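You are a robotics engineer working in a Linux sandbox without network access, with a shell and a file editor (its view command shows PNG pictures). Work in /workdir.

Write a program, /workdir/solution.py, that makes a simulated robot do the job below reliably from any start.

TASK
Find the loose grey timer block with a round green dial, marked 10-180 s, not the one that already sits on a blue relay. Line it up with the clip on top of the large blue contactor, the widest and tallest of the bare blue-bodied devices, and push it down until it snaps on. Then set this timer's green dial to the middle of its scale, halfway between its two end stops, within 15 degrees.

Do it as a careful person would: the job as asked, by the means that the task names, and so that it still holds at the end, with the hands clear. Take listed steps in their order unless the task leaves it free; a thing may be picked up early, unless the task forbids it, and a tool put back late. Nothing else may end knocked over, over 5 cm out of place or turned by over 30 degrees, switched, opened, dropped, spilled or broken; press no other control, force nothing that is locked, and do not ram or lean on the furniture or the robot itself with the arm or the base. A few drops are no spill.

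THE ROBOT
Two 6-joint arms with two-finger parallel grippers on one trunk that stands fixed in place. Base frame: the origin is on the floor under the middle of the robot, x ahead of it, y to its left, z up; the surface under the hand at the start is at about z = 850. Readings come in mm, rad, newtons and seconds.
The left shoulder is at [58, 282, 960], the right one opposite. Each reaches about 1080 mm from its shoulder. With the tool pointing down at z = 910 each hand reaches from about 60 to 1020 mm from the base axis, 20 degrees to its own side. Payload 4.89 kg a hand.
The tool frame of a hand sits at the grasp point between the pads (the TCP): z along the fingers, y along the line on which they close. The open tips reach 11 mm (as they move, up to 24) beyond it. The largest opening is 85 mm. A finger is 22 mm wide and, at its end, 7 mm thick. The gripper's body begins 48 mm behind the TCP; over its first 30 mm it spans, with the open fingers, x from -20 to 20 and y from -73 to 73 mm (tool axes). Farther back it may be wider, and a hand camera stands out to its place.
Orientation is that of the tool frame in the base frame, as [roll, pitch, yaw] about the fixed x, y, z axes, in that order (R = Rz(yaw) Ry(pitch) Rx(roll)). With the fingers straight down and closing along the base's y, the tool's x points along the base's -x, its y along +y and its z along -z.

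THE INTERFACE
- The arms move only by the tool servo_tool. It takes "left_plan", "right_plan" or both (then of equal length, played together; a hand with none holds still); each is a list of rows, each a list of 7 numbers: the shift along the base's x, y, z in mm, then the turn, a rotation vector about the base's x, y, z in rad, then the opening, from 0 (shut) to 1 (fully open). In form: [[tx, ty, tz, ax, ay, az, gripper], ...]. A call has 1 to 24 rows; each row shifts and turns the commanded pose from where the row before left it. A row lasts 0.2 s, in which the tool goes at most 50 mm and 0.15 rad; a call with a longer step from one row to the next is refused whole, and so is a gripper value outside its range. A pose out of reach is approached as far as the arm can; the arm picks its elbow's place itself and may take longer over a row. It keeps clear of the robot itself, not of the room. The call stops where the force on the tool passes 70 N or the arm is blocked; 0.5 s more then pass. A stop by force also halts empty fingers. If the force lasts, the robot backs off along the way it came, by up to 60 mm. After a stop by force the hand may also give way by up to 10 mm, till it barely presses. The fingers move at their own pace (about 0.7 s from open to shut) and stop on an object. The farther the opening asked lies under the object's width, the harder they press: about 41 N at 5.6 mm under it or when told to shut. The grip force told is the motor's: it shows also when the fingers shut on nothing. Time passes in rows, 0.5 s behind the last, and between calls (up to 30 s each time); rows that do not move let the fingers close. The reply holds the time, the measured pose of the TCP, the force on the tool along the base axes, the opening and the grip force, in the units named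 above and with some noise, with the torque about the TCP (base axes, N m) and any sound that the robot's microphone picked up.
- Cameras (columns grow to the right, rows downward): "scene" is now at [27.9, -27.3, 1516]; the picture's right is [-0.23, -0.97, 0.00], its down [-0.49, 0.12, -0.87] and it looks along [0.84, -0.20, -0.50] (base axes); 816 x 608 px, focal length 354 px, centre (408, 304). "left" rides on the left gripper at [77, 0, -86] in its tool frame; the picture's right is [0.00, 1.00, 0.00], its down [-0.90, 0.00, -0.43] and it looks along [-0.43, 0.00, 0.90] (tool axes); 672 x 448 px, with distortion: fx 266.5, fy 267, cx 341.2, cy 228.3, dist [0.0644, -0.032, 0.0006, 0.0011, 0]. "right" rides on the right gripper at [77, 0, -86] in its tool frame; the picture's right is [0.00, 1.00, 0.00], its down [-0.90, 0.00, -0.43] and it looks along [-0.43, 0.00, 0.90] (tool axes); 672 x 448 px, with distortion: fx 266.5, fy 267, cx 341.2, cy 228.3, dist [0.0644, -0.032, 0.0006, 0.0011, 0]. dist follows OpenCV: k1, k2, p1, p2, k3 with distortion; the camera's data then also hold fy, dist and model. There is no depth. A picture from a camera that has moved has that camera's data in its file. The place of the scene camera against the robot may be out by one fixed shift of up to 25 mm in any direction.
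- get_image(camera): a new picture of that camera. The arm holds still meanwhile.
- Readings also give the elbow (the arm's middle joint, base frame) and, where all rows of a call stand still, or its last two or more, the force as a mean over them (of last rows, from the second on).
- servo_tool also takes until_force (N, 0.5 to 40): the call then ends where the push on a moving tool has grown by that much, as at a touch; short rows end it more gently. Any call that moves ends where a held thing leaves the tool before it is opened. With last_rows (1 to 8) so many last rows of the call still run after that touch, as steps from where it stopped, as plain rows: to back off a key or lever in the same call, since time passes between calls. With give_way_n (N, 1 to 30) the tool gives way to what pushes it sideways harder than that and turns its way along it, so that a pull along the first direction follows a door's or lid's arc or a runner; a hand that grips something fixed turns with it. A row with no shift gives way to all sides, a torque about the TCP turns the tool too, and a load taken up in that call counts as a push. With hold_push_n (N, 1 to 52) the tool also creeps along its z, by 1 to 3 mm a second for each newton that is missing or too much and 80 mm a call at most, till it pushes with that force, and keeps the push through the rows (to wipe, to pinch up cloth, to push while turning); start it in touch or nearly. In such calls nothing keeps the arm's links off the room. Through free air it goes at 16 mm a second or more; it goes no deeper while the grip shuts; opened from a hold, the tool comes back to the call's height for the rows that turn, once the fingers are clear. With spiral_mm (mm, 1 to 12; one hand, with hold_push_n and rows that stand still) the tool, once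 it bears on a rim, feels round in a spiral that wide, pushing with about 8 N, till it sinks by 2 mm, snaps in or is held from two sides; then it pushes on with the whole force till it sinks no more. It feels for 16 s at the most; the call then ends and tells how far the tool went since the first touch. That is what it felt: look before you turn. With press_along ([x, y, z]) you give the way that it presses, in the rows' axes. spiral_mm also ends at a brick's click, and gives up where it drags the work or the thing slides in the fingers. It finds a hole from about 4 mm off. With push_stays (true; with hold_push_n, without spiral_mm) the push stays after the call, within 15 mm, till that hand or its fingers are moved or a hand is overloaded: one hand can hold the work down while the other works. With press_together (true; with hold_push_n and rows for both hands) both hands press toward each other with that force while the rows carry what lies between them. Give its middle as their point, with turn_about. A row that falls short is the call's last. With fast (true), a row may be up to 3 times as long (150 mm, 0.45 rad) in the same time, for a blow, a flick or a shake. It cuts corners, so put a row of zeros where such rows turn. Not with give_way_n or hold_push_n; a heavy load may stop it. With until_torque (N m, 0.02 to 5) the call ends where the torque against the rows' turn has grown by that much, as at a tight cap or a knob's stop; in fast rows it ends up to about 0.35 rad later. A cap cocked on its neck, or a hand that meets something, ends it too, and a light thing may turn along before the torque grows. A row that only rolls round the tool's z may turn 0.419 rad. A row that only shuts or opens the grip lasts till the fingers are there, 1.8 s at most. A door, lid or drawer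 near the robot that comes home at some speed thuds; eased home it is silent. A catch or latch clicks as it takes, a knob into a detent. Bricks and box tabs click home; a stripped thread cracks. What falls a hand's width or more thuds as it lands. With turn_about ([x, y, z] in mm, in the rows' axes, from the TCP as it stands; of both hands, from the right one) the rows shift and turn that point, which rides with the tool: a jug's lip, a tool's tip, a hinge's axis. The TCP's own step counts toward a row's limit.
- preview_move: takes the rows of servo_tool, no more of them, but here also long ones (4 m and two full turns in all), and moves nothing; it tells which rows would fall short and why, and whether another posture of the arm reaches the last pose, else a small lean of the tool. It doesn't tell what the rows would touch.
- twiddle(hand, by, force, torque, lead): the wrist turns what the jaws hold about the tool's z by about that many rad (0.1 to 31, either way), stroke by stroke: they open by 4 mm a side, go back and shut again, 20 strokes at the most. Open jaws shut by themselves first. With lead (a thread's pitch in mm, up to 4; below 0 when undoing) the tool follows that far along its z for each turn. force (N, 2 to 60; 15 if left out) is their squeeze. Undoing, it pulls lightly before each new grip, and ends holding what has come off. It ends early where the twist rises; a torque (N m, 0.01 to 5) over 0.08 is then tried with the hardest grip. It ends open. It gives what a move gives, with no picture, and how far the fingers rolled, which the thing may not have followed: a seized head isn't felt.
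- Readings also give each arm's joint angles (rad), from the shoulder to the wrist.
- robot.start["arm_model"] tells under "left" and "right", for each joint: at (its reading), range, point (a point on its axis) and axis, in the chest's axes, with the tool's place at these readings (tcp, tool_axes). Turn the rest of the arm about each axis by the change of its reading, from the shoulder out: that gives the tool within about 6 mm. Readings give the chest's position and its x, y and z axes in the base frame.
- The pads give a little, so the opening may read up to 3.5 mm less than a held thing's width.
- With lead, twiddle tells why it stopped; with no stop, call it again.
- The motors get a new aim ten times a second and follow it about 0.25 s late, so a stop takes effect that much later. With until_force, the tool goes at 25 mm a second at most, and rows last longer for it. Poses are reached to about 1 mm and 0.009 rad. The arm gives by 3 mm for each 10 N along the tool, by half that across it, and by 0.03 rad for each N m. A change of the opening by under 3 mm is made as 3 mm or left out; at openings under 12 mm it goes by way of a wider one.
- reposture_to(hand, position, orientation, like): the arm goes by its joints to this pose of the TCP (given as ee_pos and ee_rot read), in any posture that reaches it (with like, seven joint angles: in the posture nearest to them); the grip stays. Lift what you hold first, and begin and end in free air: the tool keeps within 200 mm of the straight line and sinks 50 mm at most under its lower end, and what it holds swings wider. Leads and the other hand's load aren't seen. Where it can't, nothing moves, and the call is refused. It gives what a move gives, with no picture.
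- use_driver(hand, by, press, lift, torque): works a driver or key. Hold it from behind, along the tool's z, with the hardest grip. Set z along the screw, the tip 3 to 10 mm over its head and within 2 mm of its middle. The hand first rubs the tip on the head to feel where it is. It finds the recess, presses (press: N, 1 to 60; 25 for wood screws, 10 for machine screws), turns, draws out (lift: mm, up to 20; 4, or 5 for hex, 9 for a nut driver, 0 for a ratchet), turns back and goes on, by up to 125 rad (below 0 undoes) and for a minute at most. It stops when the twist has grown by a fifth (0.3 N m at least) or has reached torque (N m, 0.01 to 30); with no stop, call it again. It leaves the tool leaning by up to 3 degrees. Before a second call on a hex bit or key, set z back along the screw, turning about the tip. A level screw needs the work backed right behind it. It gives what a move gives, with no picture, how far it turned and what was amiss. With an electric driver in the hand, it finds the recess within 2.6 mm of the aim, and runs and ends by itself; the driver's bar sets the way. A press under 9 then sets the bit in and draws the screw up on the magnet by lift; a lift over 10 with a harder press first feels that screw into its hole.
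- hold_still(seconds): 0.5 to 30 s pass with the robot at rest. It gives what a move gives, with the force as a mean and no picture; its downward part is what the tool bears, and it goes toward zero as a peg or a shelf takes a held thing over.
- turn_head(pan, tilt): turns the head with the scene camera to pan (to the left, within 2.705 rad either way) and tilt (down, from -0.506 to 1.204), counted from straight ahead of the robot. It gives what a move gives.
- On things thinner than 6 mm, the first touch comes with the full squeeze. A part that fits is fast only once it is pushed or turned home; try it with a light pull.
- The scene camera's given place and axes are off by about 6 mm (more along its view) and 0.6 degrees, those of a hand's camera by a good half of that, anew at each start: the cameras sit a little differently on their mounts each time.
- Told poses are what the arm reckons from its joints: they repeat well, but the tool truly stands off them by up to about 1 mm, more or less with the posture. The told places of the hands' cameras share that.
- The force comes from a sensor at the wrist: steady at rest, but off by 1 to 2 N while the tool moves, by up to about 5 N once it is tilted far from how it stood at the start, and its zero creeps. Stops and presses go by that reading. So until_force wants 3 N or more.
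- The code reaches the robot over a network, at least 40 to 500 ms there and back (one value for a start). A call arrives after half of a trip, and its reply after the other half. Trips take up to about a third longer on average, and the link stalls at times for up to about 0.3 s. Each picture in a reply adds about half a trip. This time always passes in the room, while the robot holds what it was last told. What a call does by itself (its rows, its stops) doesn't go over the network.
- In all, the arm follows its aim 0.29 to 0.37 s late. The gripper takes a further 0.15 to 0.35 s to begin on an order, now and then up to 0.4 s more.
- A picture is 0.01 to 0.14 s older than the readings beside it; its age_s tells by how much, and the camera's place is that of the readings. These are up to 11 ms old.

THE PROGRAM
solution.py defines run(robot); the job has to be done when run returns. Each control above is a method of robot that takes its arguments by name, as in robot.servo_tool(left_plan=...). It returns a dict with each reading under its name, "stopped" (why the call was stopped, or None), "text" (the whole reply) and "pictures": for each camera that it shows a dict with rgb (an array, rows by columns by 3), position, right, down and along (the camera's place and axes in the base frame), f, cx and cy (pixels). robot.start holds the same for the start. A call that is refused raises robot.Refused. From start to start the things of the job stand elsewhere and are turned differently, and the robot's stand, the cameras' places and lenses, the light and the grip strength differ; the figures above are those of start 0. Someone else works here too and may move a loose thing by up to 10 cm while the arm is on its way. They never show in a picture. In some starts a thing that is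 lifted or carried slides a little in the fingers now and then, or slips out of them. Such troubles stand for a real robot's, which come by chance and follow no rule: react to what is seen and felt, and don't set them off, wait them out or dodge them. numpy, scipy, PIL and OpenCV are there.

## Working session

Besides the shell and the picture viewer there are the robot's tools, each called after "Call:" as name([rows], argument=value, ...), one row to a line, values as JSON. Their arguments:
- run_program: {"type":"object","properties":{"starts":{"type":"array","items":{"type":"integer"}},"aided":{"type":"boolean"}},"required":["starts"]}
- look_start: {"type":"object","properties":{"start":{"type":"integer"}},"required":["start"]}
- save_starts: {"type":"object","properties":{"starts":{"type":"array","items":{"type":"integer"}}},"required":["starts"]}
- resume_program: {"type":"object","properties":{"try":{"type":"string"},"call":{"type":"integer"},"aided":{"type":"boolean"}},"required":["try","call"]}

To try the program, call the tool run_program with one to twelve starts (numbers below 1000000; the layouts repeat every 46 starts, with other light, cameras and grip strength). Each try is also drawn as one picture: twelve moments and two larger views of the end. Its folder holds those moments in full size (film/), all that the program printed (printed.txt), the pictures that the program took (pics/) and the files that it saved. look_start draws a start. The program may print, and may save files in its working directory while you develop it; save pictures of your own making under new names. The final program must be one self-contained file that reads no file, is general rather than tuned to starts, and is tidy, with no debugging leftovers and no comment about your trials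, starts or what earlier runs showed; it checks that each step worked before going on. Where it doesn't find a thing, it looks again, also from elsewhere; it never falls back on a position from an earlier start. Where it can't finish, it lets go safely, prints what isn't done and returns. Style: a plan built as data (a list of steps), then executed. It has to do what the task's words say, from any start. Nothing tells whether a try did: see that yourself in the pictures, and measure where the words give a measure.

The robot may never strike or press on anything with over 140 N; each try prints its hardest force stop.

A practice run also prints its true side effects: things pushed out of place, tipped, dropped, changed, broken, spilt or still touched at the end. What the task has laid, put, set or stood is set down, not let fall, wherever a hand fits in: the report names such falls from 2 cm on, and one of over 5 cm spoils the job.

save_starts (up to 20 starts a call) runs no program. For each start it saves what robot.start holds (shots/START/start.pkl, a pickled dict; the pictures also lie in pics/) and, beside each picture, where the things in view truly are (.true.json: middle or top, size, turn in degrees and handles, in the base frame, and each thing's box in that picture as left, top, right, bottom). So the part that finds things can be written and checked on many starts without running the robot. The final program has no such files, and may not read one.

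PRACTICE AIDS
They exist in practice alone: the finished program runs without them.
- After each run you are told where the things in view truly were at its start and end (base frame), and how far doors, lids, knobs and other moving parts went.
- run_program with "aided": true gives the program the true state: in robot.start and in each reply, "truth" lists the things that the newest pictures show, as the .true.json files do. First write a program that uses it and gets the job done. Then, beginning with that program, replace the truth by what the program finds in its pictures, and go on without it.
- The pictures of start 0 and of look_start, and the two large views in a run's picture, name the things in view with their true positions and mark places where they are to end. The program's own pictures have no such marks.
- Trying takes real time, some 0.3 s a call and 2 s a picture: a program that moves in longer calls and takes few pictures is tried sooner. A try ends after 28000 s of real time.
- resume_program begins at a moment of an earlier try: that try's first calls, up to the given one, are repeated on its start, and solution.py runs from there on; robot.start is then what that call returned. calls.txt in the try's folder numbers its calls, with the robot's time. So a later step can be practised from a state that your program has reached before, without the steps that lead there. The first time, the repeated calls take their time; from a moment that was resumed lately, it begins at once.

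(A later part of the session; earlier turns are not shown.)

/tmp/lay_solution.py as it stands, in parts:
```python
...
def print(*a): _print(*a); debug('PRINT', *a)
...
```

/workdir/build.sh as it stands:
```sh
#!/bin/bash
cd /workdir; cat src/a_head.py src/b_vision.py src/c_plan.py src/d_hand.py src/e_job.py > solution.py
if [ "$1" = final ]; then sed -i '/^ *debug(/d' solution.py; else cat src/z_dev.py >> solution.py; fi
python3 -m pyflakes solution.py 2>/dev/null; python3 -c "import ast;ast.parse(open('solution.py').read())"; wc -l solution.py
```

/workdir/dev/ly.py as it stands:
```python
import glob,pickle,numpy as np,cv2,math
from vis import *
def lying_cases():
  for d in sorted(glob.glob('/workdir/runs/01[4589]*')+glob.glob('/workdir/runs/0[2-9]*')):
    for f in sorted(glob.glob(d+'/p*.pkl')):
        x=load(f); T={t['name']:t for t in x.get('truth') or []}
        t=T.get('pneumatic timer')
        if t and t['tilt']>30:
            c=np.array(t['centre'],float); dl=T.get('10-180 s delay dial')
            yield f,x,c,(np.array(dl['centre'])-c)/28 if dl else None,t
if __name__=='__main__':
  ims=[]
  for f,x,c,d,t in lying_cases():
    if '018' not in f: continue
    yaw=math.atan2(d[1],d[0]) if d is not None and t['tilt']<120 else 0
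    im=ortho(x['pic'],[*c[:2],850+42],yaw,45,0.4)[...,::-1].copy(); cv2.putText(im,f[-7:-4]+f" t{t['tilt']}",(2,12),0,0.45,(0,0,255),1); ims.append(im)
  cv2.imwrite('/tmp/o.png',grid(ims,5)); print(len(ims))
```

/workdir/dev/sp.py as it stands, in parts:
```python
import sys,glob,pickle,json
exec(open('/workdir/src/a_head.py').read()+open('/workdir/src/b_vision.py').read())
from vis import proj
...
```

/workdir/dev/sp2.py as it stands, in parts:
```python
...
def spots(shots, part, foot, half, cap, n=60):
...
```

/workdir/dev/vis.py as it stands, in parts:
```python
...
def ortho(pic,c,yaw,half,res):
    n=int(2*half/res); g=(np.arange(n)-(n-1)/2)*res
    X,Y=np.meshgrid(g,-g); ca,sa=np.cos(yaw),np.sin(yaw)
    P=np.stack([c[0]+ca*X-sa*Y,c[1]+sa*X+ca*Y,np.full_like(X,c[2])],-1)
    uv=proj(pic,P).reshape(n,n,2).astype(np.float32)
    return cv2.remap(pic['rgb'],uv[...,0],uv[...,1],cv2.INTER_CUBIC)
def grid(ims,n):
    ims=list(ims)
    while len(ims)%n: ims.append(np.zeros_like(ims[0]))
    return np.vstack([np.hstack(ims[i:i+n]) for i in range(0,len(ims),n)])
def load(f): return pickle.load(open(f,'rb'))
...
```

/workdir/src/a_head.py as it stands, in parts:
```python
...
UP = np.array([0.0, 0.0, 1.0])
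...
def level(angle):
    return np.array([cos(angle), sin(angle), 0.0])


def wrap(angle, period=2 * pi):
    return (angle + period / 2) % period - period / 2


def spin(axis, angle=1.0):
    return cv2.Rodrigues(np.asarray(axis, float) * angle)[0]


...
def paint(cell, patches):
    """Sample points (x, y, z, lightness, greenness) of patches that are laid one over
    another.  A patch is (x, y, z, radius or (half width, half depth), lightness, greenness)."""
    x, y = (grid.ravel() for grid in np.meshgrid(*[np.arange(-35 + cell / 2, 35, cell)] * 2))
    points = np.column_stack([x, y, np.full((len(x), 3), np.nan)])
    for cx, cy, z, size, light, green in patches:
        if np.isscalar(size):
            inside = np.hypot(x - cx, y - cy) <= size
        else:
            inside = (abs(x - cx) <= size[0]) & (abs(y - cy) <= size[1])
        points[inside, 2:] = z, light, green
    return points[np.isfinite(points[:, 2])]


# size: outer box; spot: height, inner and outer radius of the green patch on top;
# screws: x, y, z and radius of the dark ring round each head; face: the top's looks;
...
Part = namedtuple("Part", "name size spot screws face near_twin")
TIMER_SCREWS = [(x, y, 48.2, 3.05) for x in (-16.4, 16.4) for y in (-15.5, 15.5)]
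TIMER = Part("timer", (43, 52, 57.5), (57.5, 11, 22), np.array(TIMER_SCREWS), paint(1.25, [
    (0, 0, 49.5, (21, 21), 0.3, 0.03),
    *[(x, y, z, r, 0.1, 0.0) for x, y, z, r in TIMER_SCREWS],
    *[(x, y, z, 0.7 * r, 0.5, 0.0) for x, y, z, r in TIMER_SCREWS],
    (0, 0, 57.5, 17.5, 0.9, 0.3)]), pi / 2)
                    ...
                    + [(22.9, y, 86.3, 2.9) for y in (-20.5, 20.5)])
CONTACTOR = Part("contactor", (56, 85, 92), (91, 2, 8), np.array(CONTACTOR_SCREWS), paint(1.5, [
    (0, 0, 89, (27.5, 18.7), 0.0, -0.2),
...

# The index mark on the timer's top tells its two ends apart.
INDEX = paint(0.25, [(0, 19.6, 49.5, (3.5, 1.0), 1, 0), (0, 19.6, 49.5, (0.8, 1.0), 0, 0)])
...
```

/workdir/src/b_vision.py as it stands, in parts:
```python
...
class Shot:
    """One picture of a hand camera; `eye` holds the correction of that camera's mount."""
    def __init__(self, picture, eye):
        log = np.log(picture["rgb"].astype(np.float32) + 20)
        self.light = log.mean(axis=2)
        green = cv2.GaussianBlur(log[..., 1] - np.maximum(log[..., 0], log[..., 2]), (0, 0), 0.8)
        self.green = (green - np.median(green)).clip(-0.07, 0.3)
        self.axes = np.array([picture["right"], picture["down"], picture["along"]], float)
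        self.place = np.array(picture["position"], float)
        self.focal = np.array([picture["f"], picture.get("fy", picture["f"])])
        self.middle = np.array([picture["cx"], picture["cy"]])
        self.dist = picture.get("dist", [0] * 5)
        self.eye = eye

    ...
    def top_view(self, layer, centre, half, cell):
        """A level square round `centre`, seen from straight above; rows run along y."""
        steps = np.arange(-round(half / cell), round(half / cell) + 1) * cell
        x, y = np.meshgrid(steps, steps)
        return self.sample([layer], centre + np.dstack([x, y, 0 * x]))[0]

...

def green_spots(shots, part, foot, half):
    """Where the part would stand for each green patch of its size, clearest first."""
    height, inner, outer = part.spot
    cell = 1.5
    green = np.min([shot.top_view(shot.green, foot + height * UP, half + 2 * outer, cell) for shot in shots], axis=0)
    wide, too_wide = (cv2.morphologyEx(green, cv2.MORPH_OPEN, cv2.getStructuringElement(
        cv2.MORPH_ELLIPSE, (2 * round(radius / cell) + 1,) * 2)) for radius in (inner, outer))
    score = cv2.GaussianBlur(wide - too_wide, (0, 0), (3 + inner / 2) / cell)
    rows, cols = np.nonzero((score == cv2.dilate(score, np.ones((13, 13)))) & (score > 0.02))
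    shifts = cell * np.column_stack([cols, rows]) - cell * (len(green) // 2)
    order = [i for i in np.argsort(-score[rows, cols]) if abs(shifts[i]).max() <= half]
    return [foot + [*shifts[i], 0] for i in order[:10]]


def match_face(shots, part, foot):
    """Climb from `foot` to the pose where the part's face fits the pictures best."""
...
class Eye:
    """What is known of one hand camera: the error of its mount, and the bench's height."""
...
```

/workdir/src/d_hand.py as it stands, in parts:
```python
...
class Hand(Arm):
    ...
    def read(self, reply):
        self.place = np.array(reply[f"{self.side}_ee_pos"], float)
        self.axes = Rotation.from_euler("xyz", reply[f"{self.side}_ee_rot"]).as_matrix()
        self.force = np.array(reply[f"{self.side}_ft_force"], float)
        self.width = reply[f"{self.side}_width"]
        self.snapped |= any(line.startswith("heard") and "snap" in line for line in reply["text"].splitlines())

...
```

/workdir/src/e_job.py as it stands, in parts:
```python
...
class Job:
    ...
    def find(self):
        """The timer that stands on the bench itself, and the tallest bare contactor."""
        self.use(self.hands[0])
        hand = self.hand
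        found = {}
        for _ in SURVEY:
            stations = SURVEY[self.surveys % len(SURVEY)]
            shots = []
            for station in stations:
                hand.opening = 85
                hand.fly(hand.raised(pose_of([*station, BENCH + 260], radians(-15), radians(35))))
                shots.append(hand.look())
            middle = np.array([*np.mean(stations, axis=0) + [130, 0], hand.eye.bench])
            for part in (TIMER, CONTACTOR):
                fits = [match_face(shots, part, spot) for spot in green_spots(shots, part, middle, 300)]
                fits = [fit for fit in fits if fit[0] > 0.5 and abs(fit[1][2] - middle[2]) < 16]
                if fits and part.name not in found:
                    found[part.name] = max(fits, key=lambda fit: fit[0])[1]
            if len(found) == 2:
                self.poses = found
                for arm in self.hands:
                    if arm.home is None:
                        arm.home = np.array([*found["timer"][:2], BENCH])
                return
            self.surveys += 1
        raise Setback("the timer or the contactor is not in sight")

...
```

View /tmp/o.png

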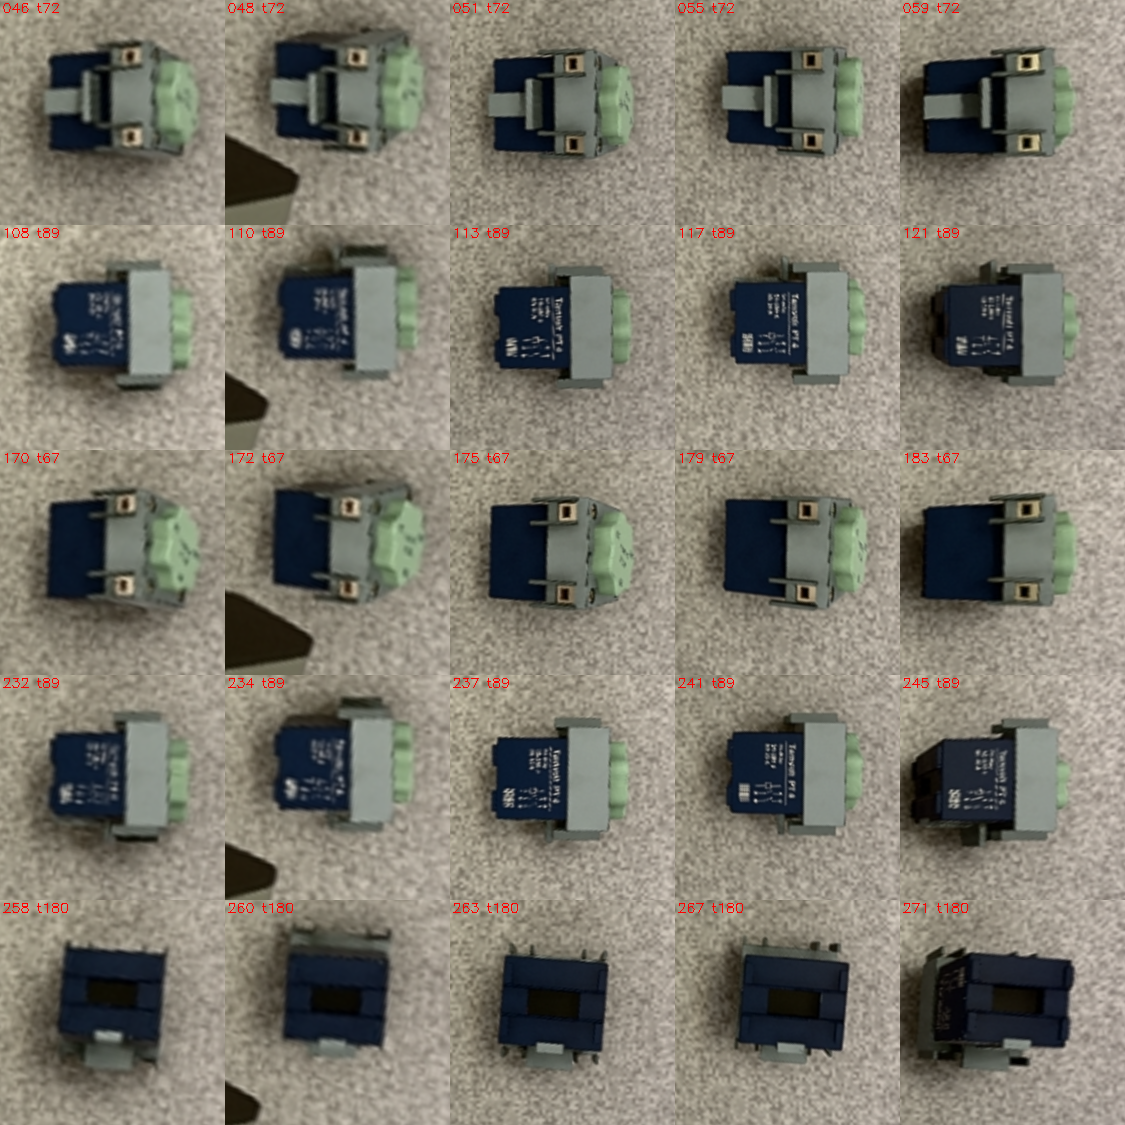

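```bash
cd /workdir && python3 - <<'E'
s=open('src/a_head.py').read()
s=s.replace("np.arange(-35 + cell / 2, 35, cell)","np.arange(-60 + cell / 2, 60, cell)")
s=s.replace("# size: outer box; spot: height, inner and outer radius of the green patch on top;","# size: outer box; spot: colour, height, inner and outer radius of a telling patch on top;")
s=s.replace("(57.5, 11, 22), np.array","(\"green\", 57.5, 11, 22), np.array").replace("(91, 2, 8), np.array","(\"green\", 91, 2, 8), np.array")
s=s.replace('''# The index mark''','''# A fallen timer, with the bench round it: lying, counted from its blue foot with the dial
# toward +x, or standing on its dial.
LYING = Part("timer", (86, 50, 50), ("dark", 41, 8, 28), None, paint(1.5, [
    (12, 0, 38, (38, 29), 1.2, 0.0), (0, 0, 41, (14, 18), 0.0, -0.05),
    (24, 0, 43, (10, 22), 0.95, 0.03), (38.5, 0, 38, (4.5, 16), 1.1, 0.25)]), pi)
UPENDED = Part("timer", (43, 52, 57.5), ("dark", 57, 8, 28), None, paint(1.5, [
    (0, 0, 45, (32, 32), 1.2, 0.0), (0, 0, 45, (21, 21), 0.6, 0.0), (0, 0, 57, (21, 17), 0.0, -0.05)]), pi / 2)

# The index mark''')
open('src/a_head.py','w').write(s)
s=open('src/b_vision.py').read()
s=s.replace('''        self.axes = np.array([picture["right"]''','''        self.dark = -0.2 * cv2.GaussianBlur(self.light, (0, 0), 2.5)
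        self.axes = np.array([picture["right"]''')
s=s.replace('''def green_spots(shots, part, foot, half):
    """Where the part would stand for each green patch of its size, clearest first."""
    height, inner, outer = part.spot''','''def spots(shots, part, foot, half):
    """Where the part would stand for each patch of its colour and size, clearest first."""
    colour, height, inner, outer = part.spot''')
s=s.replace('''    green = np.min([shot.top_view(shot.green, foot + height * UP, half + 2 * outer, cell) for shot in shots], axis=0)
    wide, too_wide = (cv2.morphologyEx(green,''','''    view = np.min([shot.top_view(getattr(shot, colour), foot + height * UP, half + 2 * outer, cell)
                   for shot in shots], axis=0)
    wide, too_wide = (cv2.morphologyEx(view,''').replace("len(green) // 2","len(view) // 2").replace("green_spots(","spots(")
open('src/b_vision.py','w').write(s)
s=open('src/e_job.py').read().replace("green_spots(","spots("); open('src/e_job.py','w').write(s)
s=open('dev/reg.py').read().replace("green_spots(","spots("); open('dev/reg.py','w').write(s)
E
cat > dev/ly2.py <<'E'
from ly import *
exec(''.join(open('/workdir/src/%s.py'%n).read() for n in('a_head','b_vision')))
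np.set_printoptions(precision=0,suppress=True)
G=[('018_start10',(46,48)),('018_start10',(108,110)),('018_start10',(170,172)),('018_start10',(232,234)),('018_start10',(258,260)),
 ('018_start10',(51,55)),('018_start10',(113,117)),('018_start10',(175,179)),('018_start10',(237,241)),('018_start10',(263,267)),('018_start10',(4,6)),('014_start15',(4,6))]
for d,k in(('014_start15',201),('015_start20',76)):
    fs=[int(f[-7:-4]) for f in sorted(glob.glob(f'/workdir/runs/{d}/p*.pkl')) if int(f[-7:-4])>=k]
    G+=[(d,fs[i:i+2]) for i in(0,2,4)]
for d,ns in G:
    X=[load(f'/workdir/runs/{d}/p{n:03d}.pkl') for n in ns]; T={t['name']:t for x in X for t in x['truth']}
    eye=Eye(); eye.fix=X[0]['fix']; ss=[Shot(x['pic'],eye) for x in X]
    if 'pneumatic timer' not in T: continue
    t=T['pneumatic timer']; c=np.array(t['centre'],float); dl=np.array(T.get('10-180 s delay dial',t)['centre'])-c; yaw=math.atan2(dl[1],dl[0]) if 30<t['tilt']<120 else radians(t['yaw'])
    o=f"{d[4:]} {ns[0]} t{t['tilt']}"
    for part,off in((TIMER,0),(LYING,10),(UPENDED,0)):
        R=[match_face(ss,part,p) for p in spots(ss,part,np.array([*c[:2],850]),220)]; R=[r for r in R if abs(r[1][2]-850)<16]
        near=[r for r in R if np.hypot(*(r[1][:2]-c[:2]))<35]; far=max([r[0] for r in R if np.hypot(*(r[1][:2]-c[:2]))>=35],default=0)
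        o+=' |'
        if near:
            sc,p=max(near,key=lambda r:r[0]); o+=f' {sc:.2f} {(p[:3]+off*level(p[3])-[*c[:2],850])@spin(UP,yaw)} y{np.degrees(wrap(p[3]-yaw,2*pi if off else pi)):.0f}'
        o+=f' ({far:.2f})'
    print(o)
E
cd dev; python3 ly2.py
```

```text
start10 46 t72 | (0.31) | (0.45) | (0.45)
start10 108 t89 | 0.16 [-34.  -8.  -5.] y-85 (0.32) | 0.71 [-1. -0. -5.] y0 (0.45) | (0.45)
start10 170 t67 | (0.26) | 0.76 [-5.  0.  0.] y-1 (0.45) | (0.45)
start10 232 t89 | (0.31) | 0.71 [-1. -1. -4.] y-1 (0.46) | (0.42)
start10 258 t180 | 0.20 [  4. -32.   0.] y87 (0.28) | (0.45) | 0.83 [ 0.  0. -6.] y0 (0.45)
start10 51 t72 | (0.38) | (0.51) | (0.52)
start10 113 t89 | (0.20) | 0.73 [-2.  0. -1.] y1 (0.53) | (0.52)
start10 175 t67 | 0.48 [16. -0. -5.] y-36 (0.26) | 0.82 [-6. -0.  7.] y-1 (0.50) | (0.52)
start10 237 t89 | (0.31) | 0.73 [-3. -1. -4.] y-0 (0.44) | (0.53)
start10 263 t180 | (0.31) | (0.51) | 0.83 [ 1. -0. -2.] y0 (0.53)
start10 4 t0 | 0.76 [-6. -1. -4.] y0 (0.31) | (0.42) | (0.45)
start15 4 t0 | 0.58 [-1.  4. -6.] y-33 (0.29) | 0.52 [  0. -19.  -4.] y100 (0.56) | (0.57)
start15 201 t99 | (0.32) | 0.68 [3. 1. 6.] y-2 (0.45) | (0.56)
start15 205 t99 | 0.29 [  1. -32.  -6.] y-23 (0.35) | 0.52 [-18.   2.  12.] y175 (0.49) | 0.49 [-8. -1. -8.] y87 (0.55)
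start15 209 t99 | (0.37) | 0.64 [ 2. -2.  3.] y-3 (0.47) | (0.46)
start20 79 t99 | (0.31) | 0.68 [ 1. -1. -2.] y-4 (0.47) | (0.67)
start20 83 t99 | (0.10) | (0.48) | (0.56)
start20 87 t99 | (0.28) | 0.75 [2. 0. 7.] y-1 (0.54) | 0.75 [ -7.   1. -15.] y89 (0.42)
```

```bash
cd /workdir && python3 - <<'E'
s=open('src/b_vision.py').read()
s=s.replace('''        self.dark = -0.2 * cv2.GaussianBlur(self.light, (0, 0), 2.5)
''','''        blue = cv2.GaussianBlur(log[..., 2] - log[..., 0], (0, 0), 2.5)
        self.blue = 0.2 * (blue - np.median(blue)).clip(0.1, 0.5)
''')
open('src/b_vision.py','w').write(s)
s=open('src/a_head.py').read().replace('("dark", 41, 8, 28)','("blue", 41, 5, 28)').replace('("dark", 57, 8, 28)','("blue", 57, 8, 28)')
open('src/a_head.py','w').write(s)
s=open('dev/ly2.py').read()
s=s.replace("R=[r for r in R if abs(r[1][2]-850)<16]","R=[r for r in R if abs(r[1][2]-850)<16 or np.hypot(*(r[1][:2]-c[:2]))<35]")
s=s.replace("far=max([r[0] for r in R if np.hypot(*(r[1][:2]-c[:2]))>=35],default=0)","far=max([(r[0],r[1][:2]-c[:2]) for r in R if np.hypot(*(r[1][:2]-c[:2]))>=35],default=(0,''),key=lambda r:r[0])").replace("({far:.2f})","({far[0]:.2f}{far[1] if far[0]>.5 else \"\"})")
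open('dev/ly2.py','w').write(s)
E
cd dev; python3 ly2.py; cat > ly3.py <<'E'
from ly import *
ims=[]
for f,x,c,d,t in lying_cases():
    if '018' in f or d is None: continue
    im=ortho(x['pic'],[*c[:2],850+42],math.atan2(d[1],d[0]),45,0.5)[...,::-1].copy(); cv2.putText(im,f[-11:-4]+f" t{t['tilt']}",(2,12),0,0.45,(0,0,255),1); ims.append(im)
cv2.imwrite('/tmp/o.png',grid(ims[:7]+ims[-14:-7],7))
E
python3 ly3.py
```

```text
start10 46 t72 | 0.56 [ 22.  -1. -21.] y5 (0.31) | 0.63 [-2. -1.  1.] y-1 (0.28) | (0.00)
start10 108 t89 | 0.52 [ 24.   0. -32.] y-43 (0.32) | 0.71 [-1. -1. -5.] y1 (0.49) | 0.68 [-10.  -1. -25.] y-89 (0.00)
start10 170 t67 | 0.58 [ 21.  -0. -16.] y49 (0.26) | 0.76 [-5.  0.  0.] y-1 (0.48) | 0.65 [-18.   0. -25.] y80 (0.00)
start10 232 t89 | 0.51 [ 24.  -1. -30.] y-36 (0.31) | 0.71 [-1. -1. -4.] y-0 (0.29) | 0.68 [-10.  -1. -24.] y89 (0.00)
start10 258 t180 | 0.20 [  4. -32.   0.] y87 (0.28) | 0.59 [-2.  8. 10.] y122 (0.00) | (0.48)
start10 51 t72 | 0.44 [ 19.  -1. -16.] y13 (0.38) | 0.70 [-3. -0.  4.] y-1 (0.47) | (0.52[ 66. 174.])
start10 113 t89 | (0.20) | 0.73 [-2.  0. -1.] y1 (0.17) | 0.72 [-10.   0. -16.] y-89 (0.50)
start10 175 t67 | 0.48 [16. -0. -5.] y-36 (0.26) | 0.82 [-6.  0.  7.] y-2 (0.50) | 0.72 [-16.  -1. -22.] y89 (0.52[ 75. 184.])
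start10 237 t89 | (0.31) | 0.73 [-2. -1. -1.] y1 (0.16) | 0.72 [-10.  -2. -21.] y89 (0.50[ 57. 166.])
start10 263 t180 | (0.31) | 0.67 [ 0.  9. 29.] y104 (0.17) | (0.50[ 55. 178.])
start10 4 t0 | 0.76 [-6. -1. -4.] y0 (0.31) | (0.29) | (0.08)
start15 4 t0 | 0.58 [-1.  4. -6.] y-33 (0.29) | (0.38) | (0.56[96. 34.])
start15 201 t99 | 0.43 [ 22.   1. -27.] y-56 (0.32) | 0.68 [5. 0. 9.] y1 (0.36) | 0.68 [ -9.   0. -16.] y-88 (0.55[117.  38.])
start15 205 t99 | 0.29 [  1. -32.  -6.] y-23 (0.35) | 0.49 [-18.   3.  10.] y158 (0.48) | 0.49 [ -9.  -2. -10.] y84 (0.57[  64. -206.])
start15 209 t99 | 0.37 [ 23.  -2. -18.] y32 (0.37) | 0.64 [3. 1. 6.] y-1 (0.37) | 0.62 [ -8.   3. -21.] y-89 (0.46)
start20 79 t99 | 0.45 [ 22.   1. -29.] y30 (0.31) | 0.68 [ 1. -1. -2.] y-4 (0.49) | 0.65 [ -9.   1. -22.] y86 (0.67[52. -1.])
start20 83 t99 | 0.46 [ 17.   2. -40.] y66 (0.10) | 0.54 [-11.   4. -30.] y-3 (0.46) | 0.37 [-15.  -6.   2.] y-13 (0.53[47.  1.])
start20 87 t99 | 0.44 [ 25.   0. -29.] y-21 (0.28) | 0.75 [2. 0. 7.] y-2 (0.54[ 54. -10.]) | 0.75 [ -7.   1. -15.] y89 (0.46)
```

View /tmp/o.png

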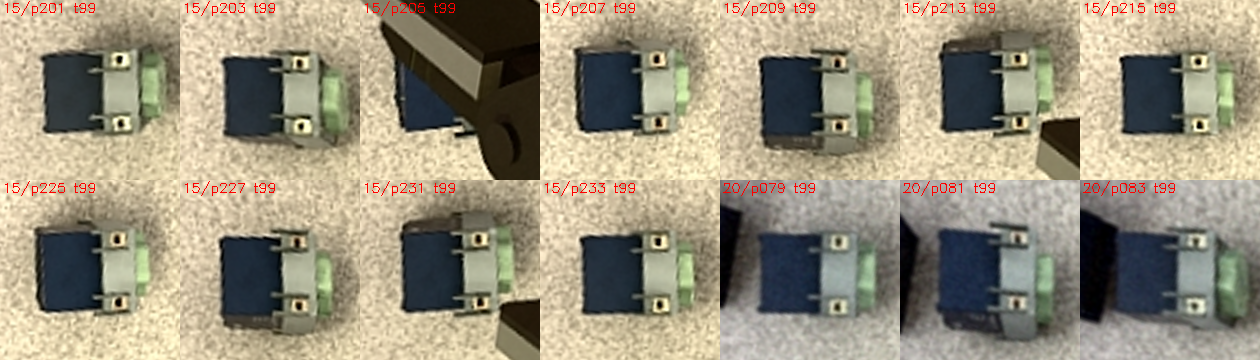

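```bash
cd /workdir && ./build.sh && wc -l src/* && cat src/a_head.py src/b_vision.py
```

```text
1271 solution.py
  116 src/a_head.py
  243 src/b_vision.py
  330 src/c_plan.py
  120 src/d_hand.py
  411 src/e_job.py
   51 src/z_dev.py
 1271 total
"""Snap the loose timer block onto the large contactor and set its dial to mid-scale.

Lengths are in mm and angles in rad, in the robot's base frame.  A hand's pose is
[x, y, z, heading, tilt]: the jaws close level, across the heading, the camera is on
the side of the heading, and the fingers lean from straight down toward it by the tilt.
A part's pose is [x, y, z, yaw, pitch], taken at the middle of its underside.
"""
import math
from collections import namedtuple
from functools import lru_cache
from itertools import groupby, islice, permutations, product
from math import cos, pi, radians, sin

import cv2
import numpy as np
from scipy.optimize import least_squares
from scipy.spatial.transform import Rotation

UP = np.array([0.0, 0.0, 1.0])
BENCH = 850.0


# ------------------------------------------------------------------ geometry

def level(angle):
    return np.array([cos(angle), sin(angle), 0.0])


def wrap(angle, period=2 * pi):
    return (angle + period / 2) % period - period / 2


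def spin(axis, angle=1.0):
    return cv2.Rodrigues(np.asarray(axis, float) * angle)[0]


def pose_of(place, heading, tilt=0.0):
    return np.array([*place, heading, tilt], float)


def moved(pose, shift):
    return pose + np.array([*shift, 0, 0])


def swung(pose, centre, angle):
    """The pose turned about the plumb line through `centre`."""
    return pose_of(centre + spin(UP, angle) @ (pose[:3] - centre), pose[3] + angle, pose[4])


def placed(points, pose):
    """Points of an upright part, taken from its own axes into the base frame."""
    return points @ spin(UP, pose[3]).T + pose[:3]


def tool_axes(pose):
    """The tool's x, y and z as columns."""
    c, s, ct, st = cos(pose[3]), sin(pose[3]), cos(pose[4]), sin(pose[4])
    return np.array([[c * ct, s, c * st], [s * ct, -c, s * st], [st, 0, -ct]])


# ----------------------------------------------------------------- the parts

def paint(cell, patches):
    """Sample points (x, y, z, lightness, greenness) of patches that are laid one over
    another.  A patch is (x, y, z, radius or (half width, half depth), lightness, greenness)."""
    x, y = (grid.ravel() for grid in np.meshgrid(*[np.arange(-60 + cell / 2, 60, cell)] * 2))
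    points = np.column_stack([x, y, np.full((len(x), 3), np.nan)])
    for cx, cy, z, size, light, green in patches:
        if np.isscalar(size):
            inside = np.hypot(x - cx, y - cy) <= size
        else:
            inside = (abs(x - cx) <= size[0]) & (abs(y - cy) <= size[1])
        points[inside, 2:] = z, light, green
    return points[np.isfinite(points[:, 2])]


# size: outer box; spot: colour, height, inner and outer radius of a telling patch on top;
# screws: x, y, z and radius of the dark ring round each head; face: the top's looks;
# near_twin: the turn after which the top looks nearly the same.
Part = namedtuple("Part", "name size spot screws face near_twin")

TIMER_SCREWS = [(x, y, 48.2, 3.05) for x in (-16.4, 16.4) for y in (-15.5, 15.5)]
TIMER = Part("timer", (43, 52, 57.5), ("green", 57.5, 11, 22), np.array(TIMER_SCREWS), paint(1.25, [
    (0, 0, 49.5, (21, 21), 0.3, 0.03),
    *[(x, y, z, r, 0.1, 0.0) for x, y, z, r in TIMER_SCREWS],
    *[(x, y, z, 0.7 * r, 0.5, 0.0) for x, y, z, r in TIMER_SCREWS],
    (0, 0, 57.5, 17.5, 0.9, 0.3)]), pi / 2)

CONTACTOR_SCREWS = ([(x, y, 86.3, 3.8) for x in (-19.6, -5.1, 9.4) for y in (-25.4, 25.4)]
                    + [(22.9, y, 86.3, 2.9) for y in (-20.5, 20.5)])
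CONTACTOR = Part("contactor", (56, 85, 92), ("green", 91, 2, 8), np.array(CONTACTOR_SCREWS), paint(1.5, [
    (0, 0, 89, (27.5, 18.7), 0.0, -0.2),
    *[(-5, y, 87, (22.3, 6.9), 1.2, 0.0) for y in (-25.4, 25.4)],
    *[(22.5, y, 87, (4.6, 4.9), 1.2, 0.0) for y in (-21, 21)],
    *[(x, y, z, r, 0.6, 0.0) for x, y, z, r in CONTACTOR_SCREWS],
    *[(0, y, 90, (10.5, 1.5), 0.5, -0.1) for y in (-10.6, 10.6)],
    (0, 0, 91, (9, 4), 0.75, 0.35)]), pi)

# A fallen timer, with the bench round it: lying, counted from its blue foot with the dial
# toward +x, or standing on its dial.
LYING = Part("timer", (86, 50, 50), ("blue", 41, 5, 28), None, paint(1.5, [
    (12, 0, 38, (38, 29), 1.2, 0.0), (0, 0, 41, (14, 18), 0.0, -0.05),
    (24, 0, 43, (10, 22), 0.95, 0.03), (38.5, 0, 38, (4.5, 16), 1.1, 0.25)]), pi)
UPENDED = Part("timer", (43, 52, 57.5), ("blue", 57, 8, 28), None, paint(1.5, [
    (0, 0, 45, (32, 32), 1.2, 0.0), (0, 0, 45, (21, 21), 0.6, 0.0), (0, 0, 57, (21, 17), 0.0, -0.05)]), pi / 2)

# The index mark on the timer's top tells its two ends apart.
INDEX = paint(0.25, [(0, 19.6, 49.5, (3.5, 1.0), 1, 0), (0, 19.6, 49.5, (0.8, 1.0), 0, 0)])

# The print on the dial, upright; halfway between the stops it is turned by MID_SCALE.
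MID_SCALE = radians(-19)
LEGEND = paint(0.5, [(0, 0, 57.5, 14.6, 1, 0)] + [(x, y, 57.5, size, 0, 0) for x, y, size in [
    (-0.3, 2.9, (4.6, 1.4)), (-0.5, -1.5, (6.3, 1.2)),
    (10.6, -4.3, (2.1, 1.5)), (-0.3, 11.8, (2.1, 1.5)), (-11.6, -3.8, (3.3, 1.5))]])


# -------------------------------------------------------------------- vision

class Shot:
    """One picture of a hand camera; `eye` holds the correction of that camera's mount."""

    def __init__(self, picture, eye):
        log = np.log(picture["rgb"].astype(np.float32) + 20)
        self.light = log.mean(axis=2)
        green = cv2.GaussianBlur(log[..., 1] - np.maximum(log[..., 0], log[..., 2]), (0, 0), 0.8)
        self.green = (green - np.median(green)).clip(-0.07, 0.3)
        blue = cv2.GaussianBlur(log[..., 2] - log[..., 0], (0, 0), 2.5)
        self.blue = 0.2 * (blue - np.median(blue)).clip(0.1, 0.5)
        self.axes = np.array([picture["right"], picture["down"], picture["along"]], float)
        self.place = np.array(picture["position"], float)
        self.focal = np.array([picture["f"], picture.get("fy", picture["f"])])
        self.middle = np.array([picture["cx"], picture["cy"]])
        self.dist = picture.get("dist", [0] * 5)
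        self.eye = eye

    def project(self, points, fix=None):
        fix = self.eye.fix if fix is None else fix
        q = ((points - self.place) @ self.axes.T - fix[:3]) @ spin(fix[3:]).T
        depth = np.maximum(q[..., 2], 1e-3)
        x, y = q[..., 0] / depth, q[..., 1] / depth
        k1, k2, p1, p2, k3 = self.dist
        r2 = np.minimum(x * x + y * y, 2.5)
        k = 1 + r2 * (k1 + r2 * (k2 + r2 * k3))
        bent = [x * k + 2 * p1 * x * y + p2 * (r2 + 2 * x * x),
                y * k + 2 * p2 * x * y + p1 * (r2 + 2 * y * y)]
        return np.stack(bent, axis=-1) * self.focal + self.middle

    def sample(self, layers, points):
        """The layers' values where a 2-d array of points falls in the picture."""
        pixels = np.clip(self.project(points), -9, 9999).astype(np.float32)
        return [cv2.remap(layer, pixels, None, cv2.INTER_CUBIC, borderValue=float(layer.mean()))
                for layer in layers]

    def top_view(self, layer, centre, half, cell):
        """A level square round `centre`, seen from straight above; rows run along y."""
        steps = np.arange(-round(half / cell), round(half / cell) + 1) * cell
        x, y = np.meshgrid(steps, steps)
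        return self.sample([layer], centre + np.dstack([x, y, 0 * x]))[0]

    def likeness(self, face, poses):
        """For each pose, the correlation of the picture with a painted face standing so."""
        points = np.array([placed(face[:, :3], pose) for pose in poses])
        light, green = self.sample([self.light, self.green], points)
        seen = np.hstack([centred(light), 5 * centred(green)])
        painted = np.hstack([centred(face[:, 3]), 5 * centred(face[:, 4])])
        return seen @ painted / (np.linalg.norm(seen, axis=1) * np.linalg.norm(painted) + 1e-6)


def centred(values):
    return values - values.mean(axis=-1, keepdims=True)


def spots(shots, part, foot, half):
    """Where the part would stand for each patch of its colour and size, clearest first."""
    colour, height, inner, outer = part.spot
    cell = 1.5
    view = np.min([shot.top_view(getattr(shot, colour), foot + height * UP, half + 2 * outer, cell)
                   for shot in shots], axis=0)
    wide, too_wide = (cv2.morphologyEx(view, cv2.MORPH_OPEN, cv2.getStructuringElement(
        cv2.MORPH_ELLIPSE, (2 * round(radius / cell) + 1,) * 2)) for radius in (inner, outer))
    score = cv2.GaussianBlur(wide - too_wide, (0, 0), (3 + inner / 2) / cell)
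    rows, cols = np.nonzero((score == cv2.dilate(score, np.ones((13, 13)))) & (score > 0.02))
    shifts = cell * np.column_stack([cols, rows]) - cell * (len(view) // 2)
    order = [i for i in np.argsort(-score[rows, cols]) if abs(shifts[i]).max() <= half]
    return [foot + [*shifts[i], 0] for i in order[:10]]


def match_face(shots, part, foot):
    """Climb from `foot` to the pose where the part's face fits the pictures best."""
    def best_of(poses):
        scores = np.mean([shot.likeness(part.face, poses) for shot in shots], axis=0)
        return scores.max(), poses[scores.argmax()]

    score, pose = best_of([pose_of(foot, yaw) for yaw in np.radians(np.arange(0, 360, 10))])
    sight = np.mean([shot.place for shot in shots], axis=0) - foot - part.size[2] * UP
    steps = np.array([[1, 0, 0, 0, 0], [0, 1, 0, 0, 0], [0, 0, 0, 0.04, 0],
                      [*(2.5 * sight / np.linalg.norm(sight)), 0, 0]])
    for size in (2, 1, 0.5):
        for _ in range(8):
            before = score
            score, pose = best_of([pose, *(pose + size * steps), *(pose - size * steps)])
            if score <= before:
                break
    return score, pose


def band(cell, inner, outer, reach):
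    """A soft-edged ring that sums to one, in a square of half width `reach`."""
    steps = np.arange(-int(reach / cell), int(reach / cell) + 1) * cell
    r = np.hypot(*np.meshgrid(steps, steps))
    ring = np.clip((r - inner) / cell + 0.5, 0, 1) * np.clip((outer - r) / cell + 0.5, 0, 1)
    return (ring / ring.sum()).astype(np.float32)


def ring_scores(light, cell, radius):
    """How much each place looks like a dark ring with light inside and outside of it."""
    inside, dark, outside = (band(cell, a * radius, b * radius, 1.35 * radius)
                             for a, b in ((0.4, 0.72), (0.72, 1), (1, 1.35)))
    return cv2.filter2D(light, -1, 0.3 * inside - dark + 0.7 * outside)


def summit(before, at, after):
    return 0.5 * (before - after) / min(before - 2 * at + after, -1e-9)


def find_screws(shot, part, foot, yaws, scales):
    """Lay the part's screw pattern over the picture near `foot`, at these yaws and sizes.
    Gives the best yaw, and the numbers and pixels of the screws that show."""
    cell, slack, near = 0.25, 12, 5
    centre = foot + part.screws[0, 2] * UP
    light = shot.top_view(shot.light, centre, np.hypot(*part.screws[:, :2].T).max() + 12, cell)
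    rings = {radius: ring_scores(light, cell, radius) for radius in set(part.screws[:, 3])}
    rings = [rings[radius] for radius in part.screws[:, 3]]
    loose = [np.sqrt(cv2.dilate(ring, np.ones((3, 3))).clip(0)) for ring in rings]
    mid = len(light) // 2

    def around(layer, i, j, reach):
        return layer[j - reach:j + reach + 1, i - reach:i + reach + 1]

    def lay(yaw, scale):
        cells = np.rint(scale * part.screws[:, :2] @ spin(UP, yaw)[:2, :2].T / cell).astype(int) + mid
        total = sum(around(layer, *ij, slack) for layer, ij in zip(loose, cells)) / len(cells)
        return total.max(), yaw, cells + np.unravel_index(total.argmax(), total.shape)[::-1] - slack

    score, yaw, cells = max((lay(*way) for way in product(yaws, scales)), key=lambda fit: fit[0])
    numbers, points = [], []
    for number, (i, j) in enumerate(cells):
        patch = around(rings[number], i, j, near)
        v, u = np.unravel_index(patch.argmax(), patch.shape)
        if 0 < min(u, v) and max(u, v) < 2 * near and patch[v, u] > max(0.04, 0.3 * score ** 2):
            offset = [i + u + summit(*patch[v, u - 1:u + 2]), j + v + summit(*patch[v - 1:v + 2, u])]
            numbers.append(number)
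            points.append(centre + [*(np.array(offset) - near - mid) * cell, 0])
    return yaw, numbers, shot.project(np.reshape(points, (-1, 3)))


class Sighting(namedtuple("Sighting", "shot part numbers pixels pose")):
    """The screws of a part in one picture, and the pose that they give."""

    def misses(self, pose, fix=None):
        """How far, in pixels, the screws lie from where this pose would put them.  Blur
        spreads the pattern a little, so its middle counts for more than its size."""
        points = placed(self.part.screws[self.numbers, :3], pose)
        miss = self.shot.project(points, fix) - self.pixels
        return np.r_[2 * miss.mean(axis=0), 0.4 * (miss - miss.mean(axis=0)).ravel()]

    def doubt(self):
        """The pattern's misfit, plus something for each screw that does not show."""
        return abs(self.misses(self.pose)[2:]).mean() + 0.25 * (1 - len(self.numbers) / len(self.part.screws))

    def like(self, other):
        """A timer's screws look the same after a half turn: number them as `other` does."""
        if abs(wrap(self.pose[3] - other.pose[3])) < pi / 2:
            return self
        return self._replace(numbers=[3 - number for number in self.numbers], pose=self.pose + [0, 0, 0, pi, 0])

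    def at_height(self, z):
        """The part's pose, given the height of its underside."""
        fit = least_squares(lambda q: self.misses([*q[:2], z, q[2]]), self.pose[[0, 1, 3]])
        return pose_of([*fit.x[:2], z], fit.x[2])

    def in_grip(self, axis):
        """The part's pose where it may have pitched about `axis`, the line between the pads."""
        screws = self.part.screws[self.numbers, :3]

        def misses(pose):
            points = screws @ (spin(axis, pose[4]) @ spin(UP, pose[3])).T + pose[:3]
            return np.r_[(self.shot.project(points) - self.pixels).ravel() / 0.2, pose[4] / 0.02]

        return least_squares(misses, self.pose, x_scale=[1, 1, 1, 0.02, 0.02]).x


def fit_screws(shot, part, pose):
    """The sighting whose yaw is within an eighth of a turn of this pose's, if its screws show."""
    pose = pose.copy()
    for yaws, scales in ((np.arange(-45, 45, 1.5), np.arange(0.91, 1.1, 0.03)), ([-1, 0, 1], [1])):
        pose[3], numbers, pixels = find_screws(shot, part, pose[:3], pose[3] + np.radians(yaws), scales)
        if len(numbers) < 0.75 * len(part.screws):
            return None
        seen = Sighting(shot, part, numbers, pixels, pose)
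        pose[:4] = least_squares(seen.misses, pose[:4]).x
    return seen


def sight(shot, part, foot, half, height_doubt=0):
    """The part within `half` of `foot`, if the picture shows it well enough to measure."""
    fits = [match_face([shot], part, spot) for spot in spots([shot], part, foot, half)]
    for score, pose in sorted(fits, key=lambda fit: -fit[0]):
        if score > 0.4 and abs(pose[2] - foot[2]) < 20 + height_doubt:
            ways = [fit_screws(shot, part, pose + [0, 0, 0, turn, 0]) for turn in (0, part.near_twin)]
            seen = min(filter(None, ways), key=Sighting.doubt, default=None)
            if seen and seen.doubt() < 0.1 and abs(seen.pose[2] - foot[2]) < 12 + height_doubt:
                return seen
    return None


class Eye:
    """What is known of one hand camera: the error of its mount, and the bench's height."""

    def __init__(self):
        self.fix = np.zeros(6)
        self.bench = BENCH
        self.calibrated = False

    def calibrate(self, groups):
        """Make the sightings agree; each group shows one part at rest from several sides."""
        def misses(q):
            poses = [[x, y, q[6], yaw] for x, y, yaw in q[7:].reshape(-1, 3)]
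            return np.concatenate(
                [seen.misses(pose, q[:6]) / 0.5 for group, pose in zip(groups, poses) for seen in group]
                + [q[:3] / 4, q[3:6] / 0.006, [(q[6] - BENCH) / 2]])

        first = np.r_[self.fix, self.bench, np.ravel([group[0].pose[[0, 1, 3]] for group in groups])]
        fit = least_squares(misses, first, loss="soft_l1", x_scale="jac")
        self.error = np.sqrt(np.mean(fit.fun[:-7] ** 2))
        if self.error < 1:
            self.fix, self.bench, self.calibrated = fit.x[:6], fit.x[6], True
        return self.calibrated


def index_side(shot, pose):
    """The timer's pose with its index mark at +y, and how clear that choice is."""
    turns = [pose, pose + [0, 0, 0, pi, 0]]
    line = INDEX[:, 3] == 0
    light, = shot.sample([shot.light], np.array([placed(INDEX[:, :3], turn) for turn in turns]))
    left, right = (light[:, ~line & (side * INDEX[:, 0] > 0)].mean(axis=1) for side in (-1, 1))
    depth = np.minimum(left, right) - light[:, line].mean(axis=1)
    return turns[depth.argmax()], abs(depth[0] - depth[1])


def read_dial(shot, pose):
    """How far the dial has yet to be turned (counter-clockwise from above), and how well
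    its print was recognised."""
    turns = np.radians(np.arange(-180, 180, 2))
    scores = np.max([shot.likeness(LEGEND, [pose + [dx, dy, 0, MID_SCALE - turn, 0] for turn in turns])
                     for dx, dy in product((-0.8, 0, 0.8), repeat=2)], axis=0)
    return turns[scores.argmax()], scores.max()
```

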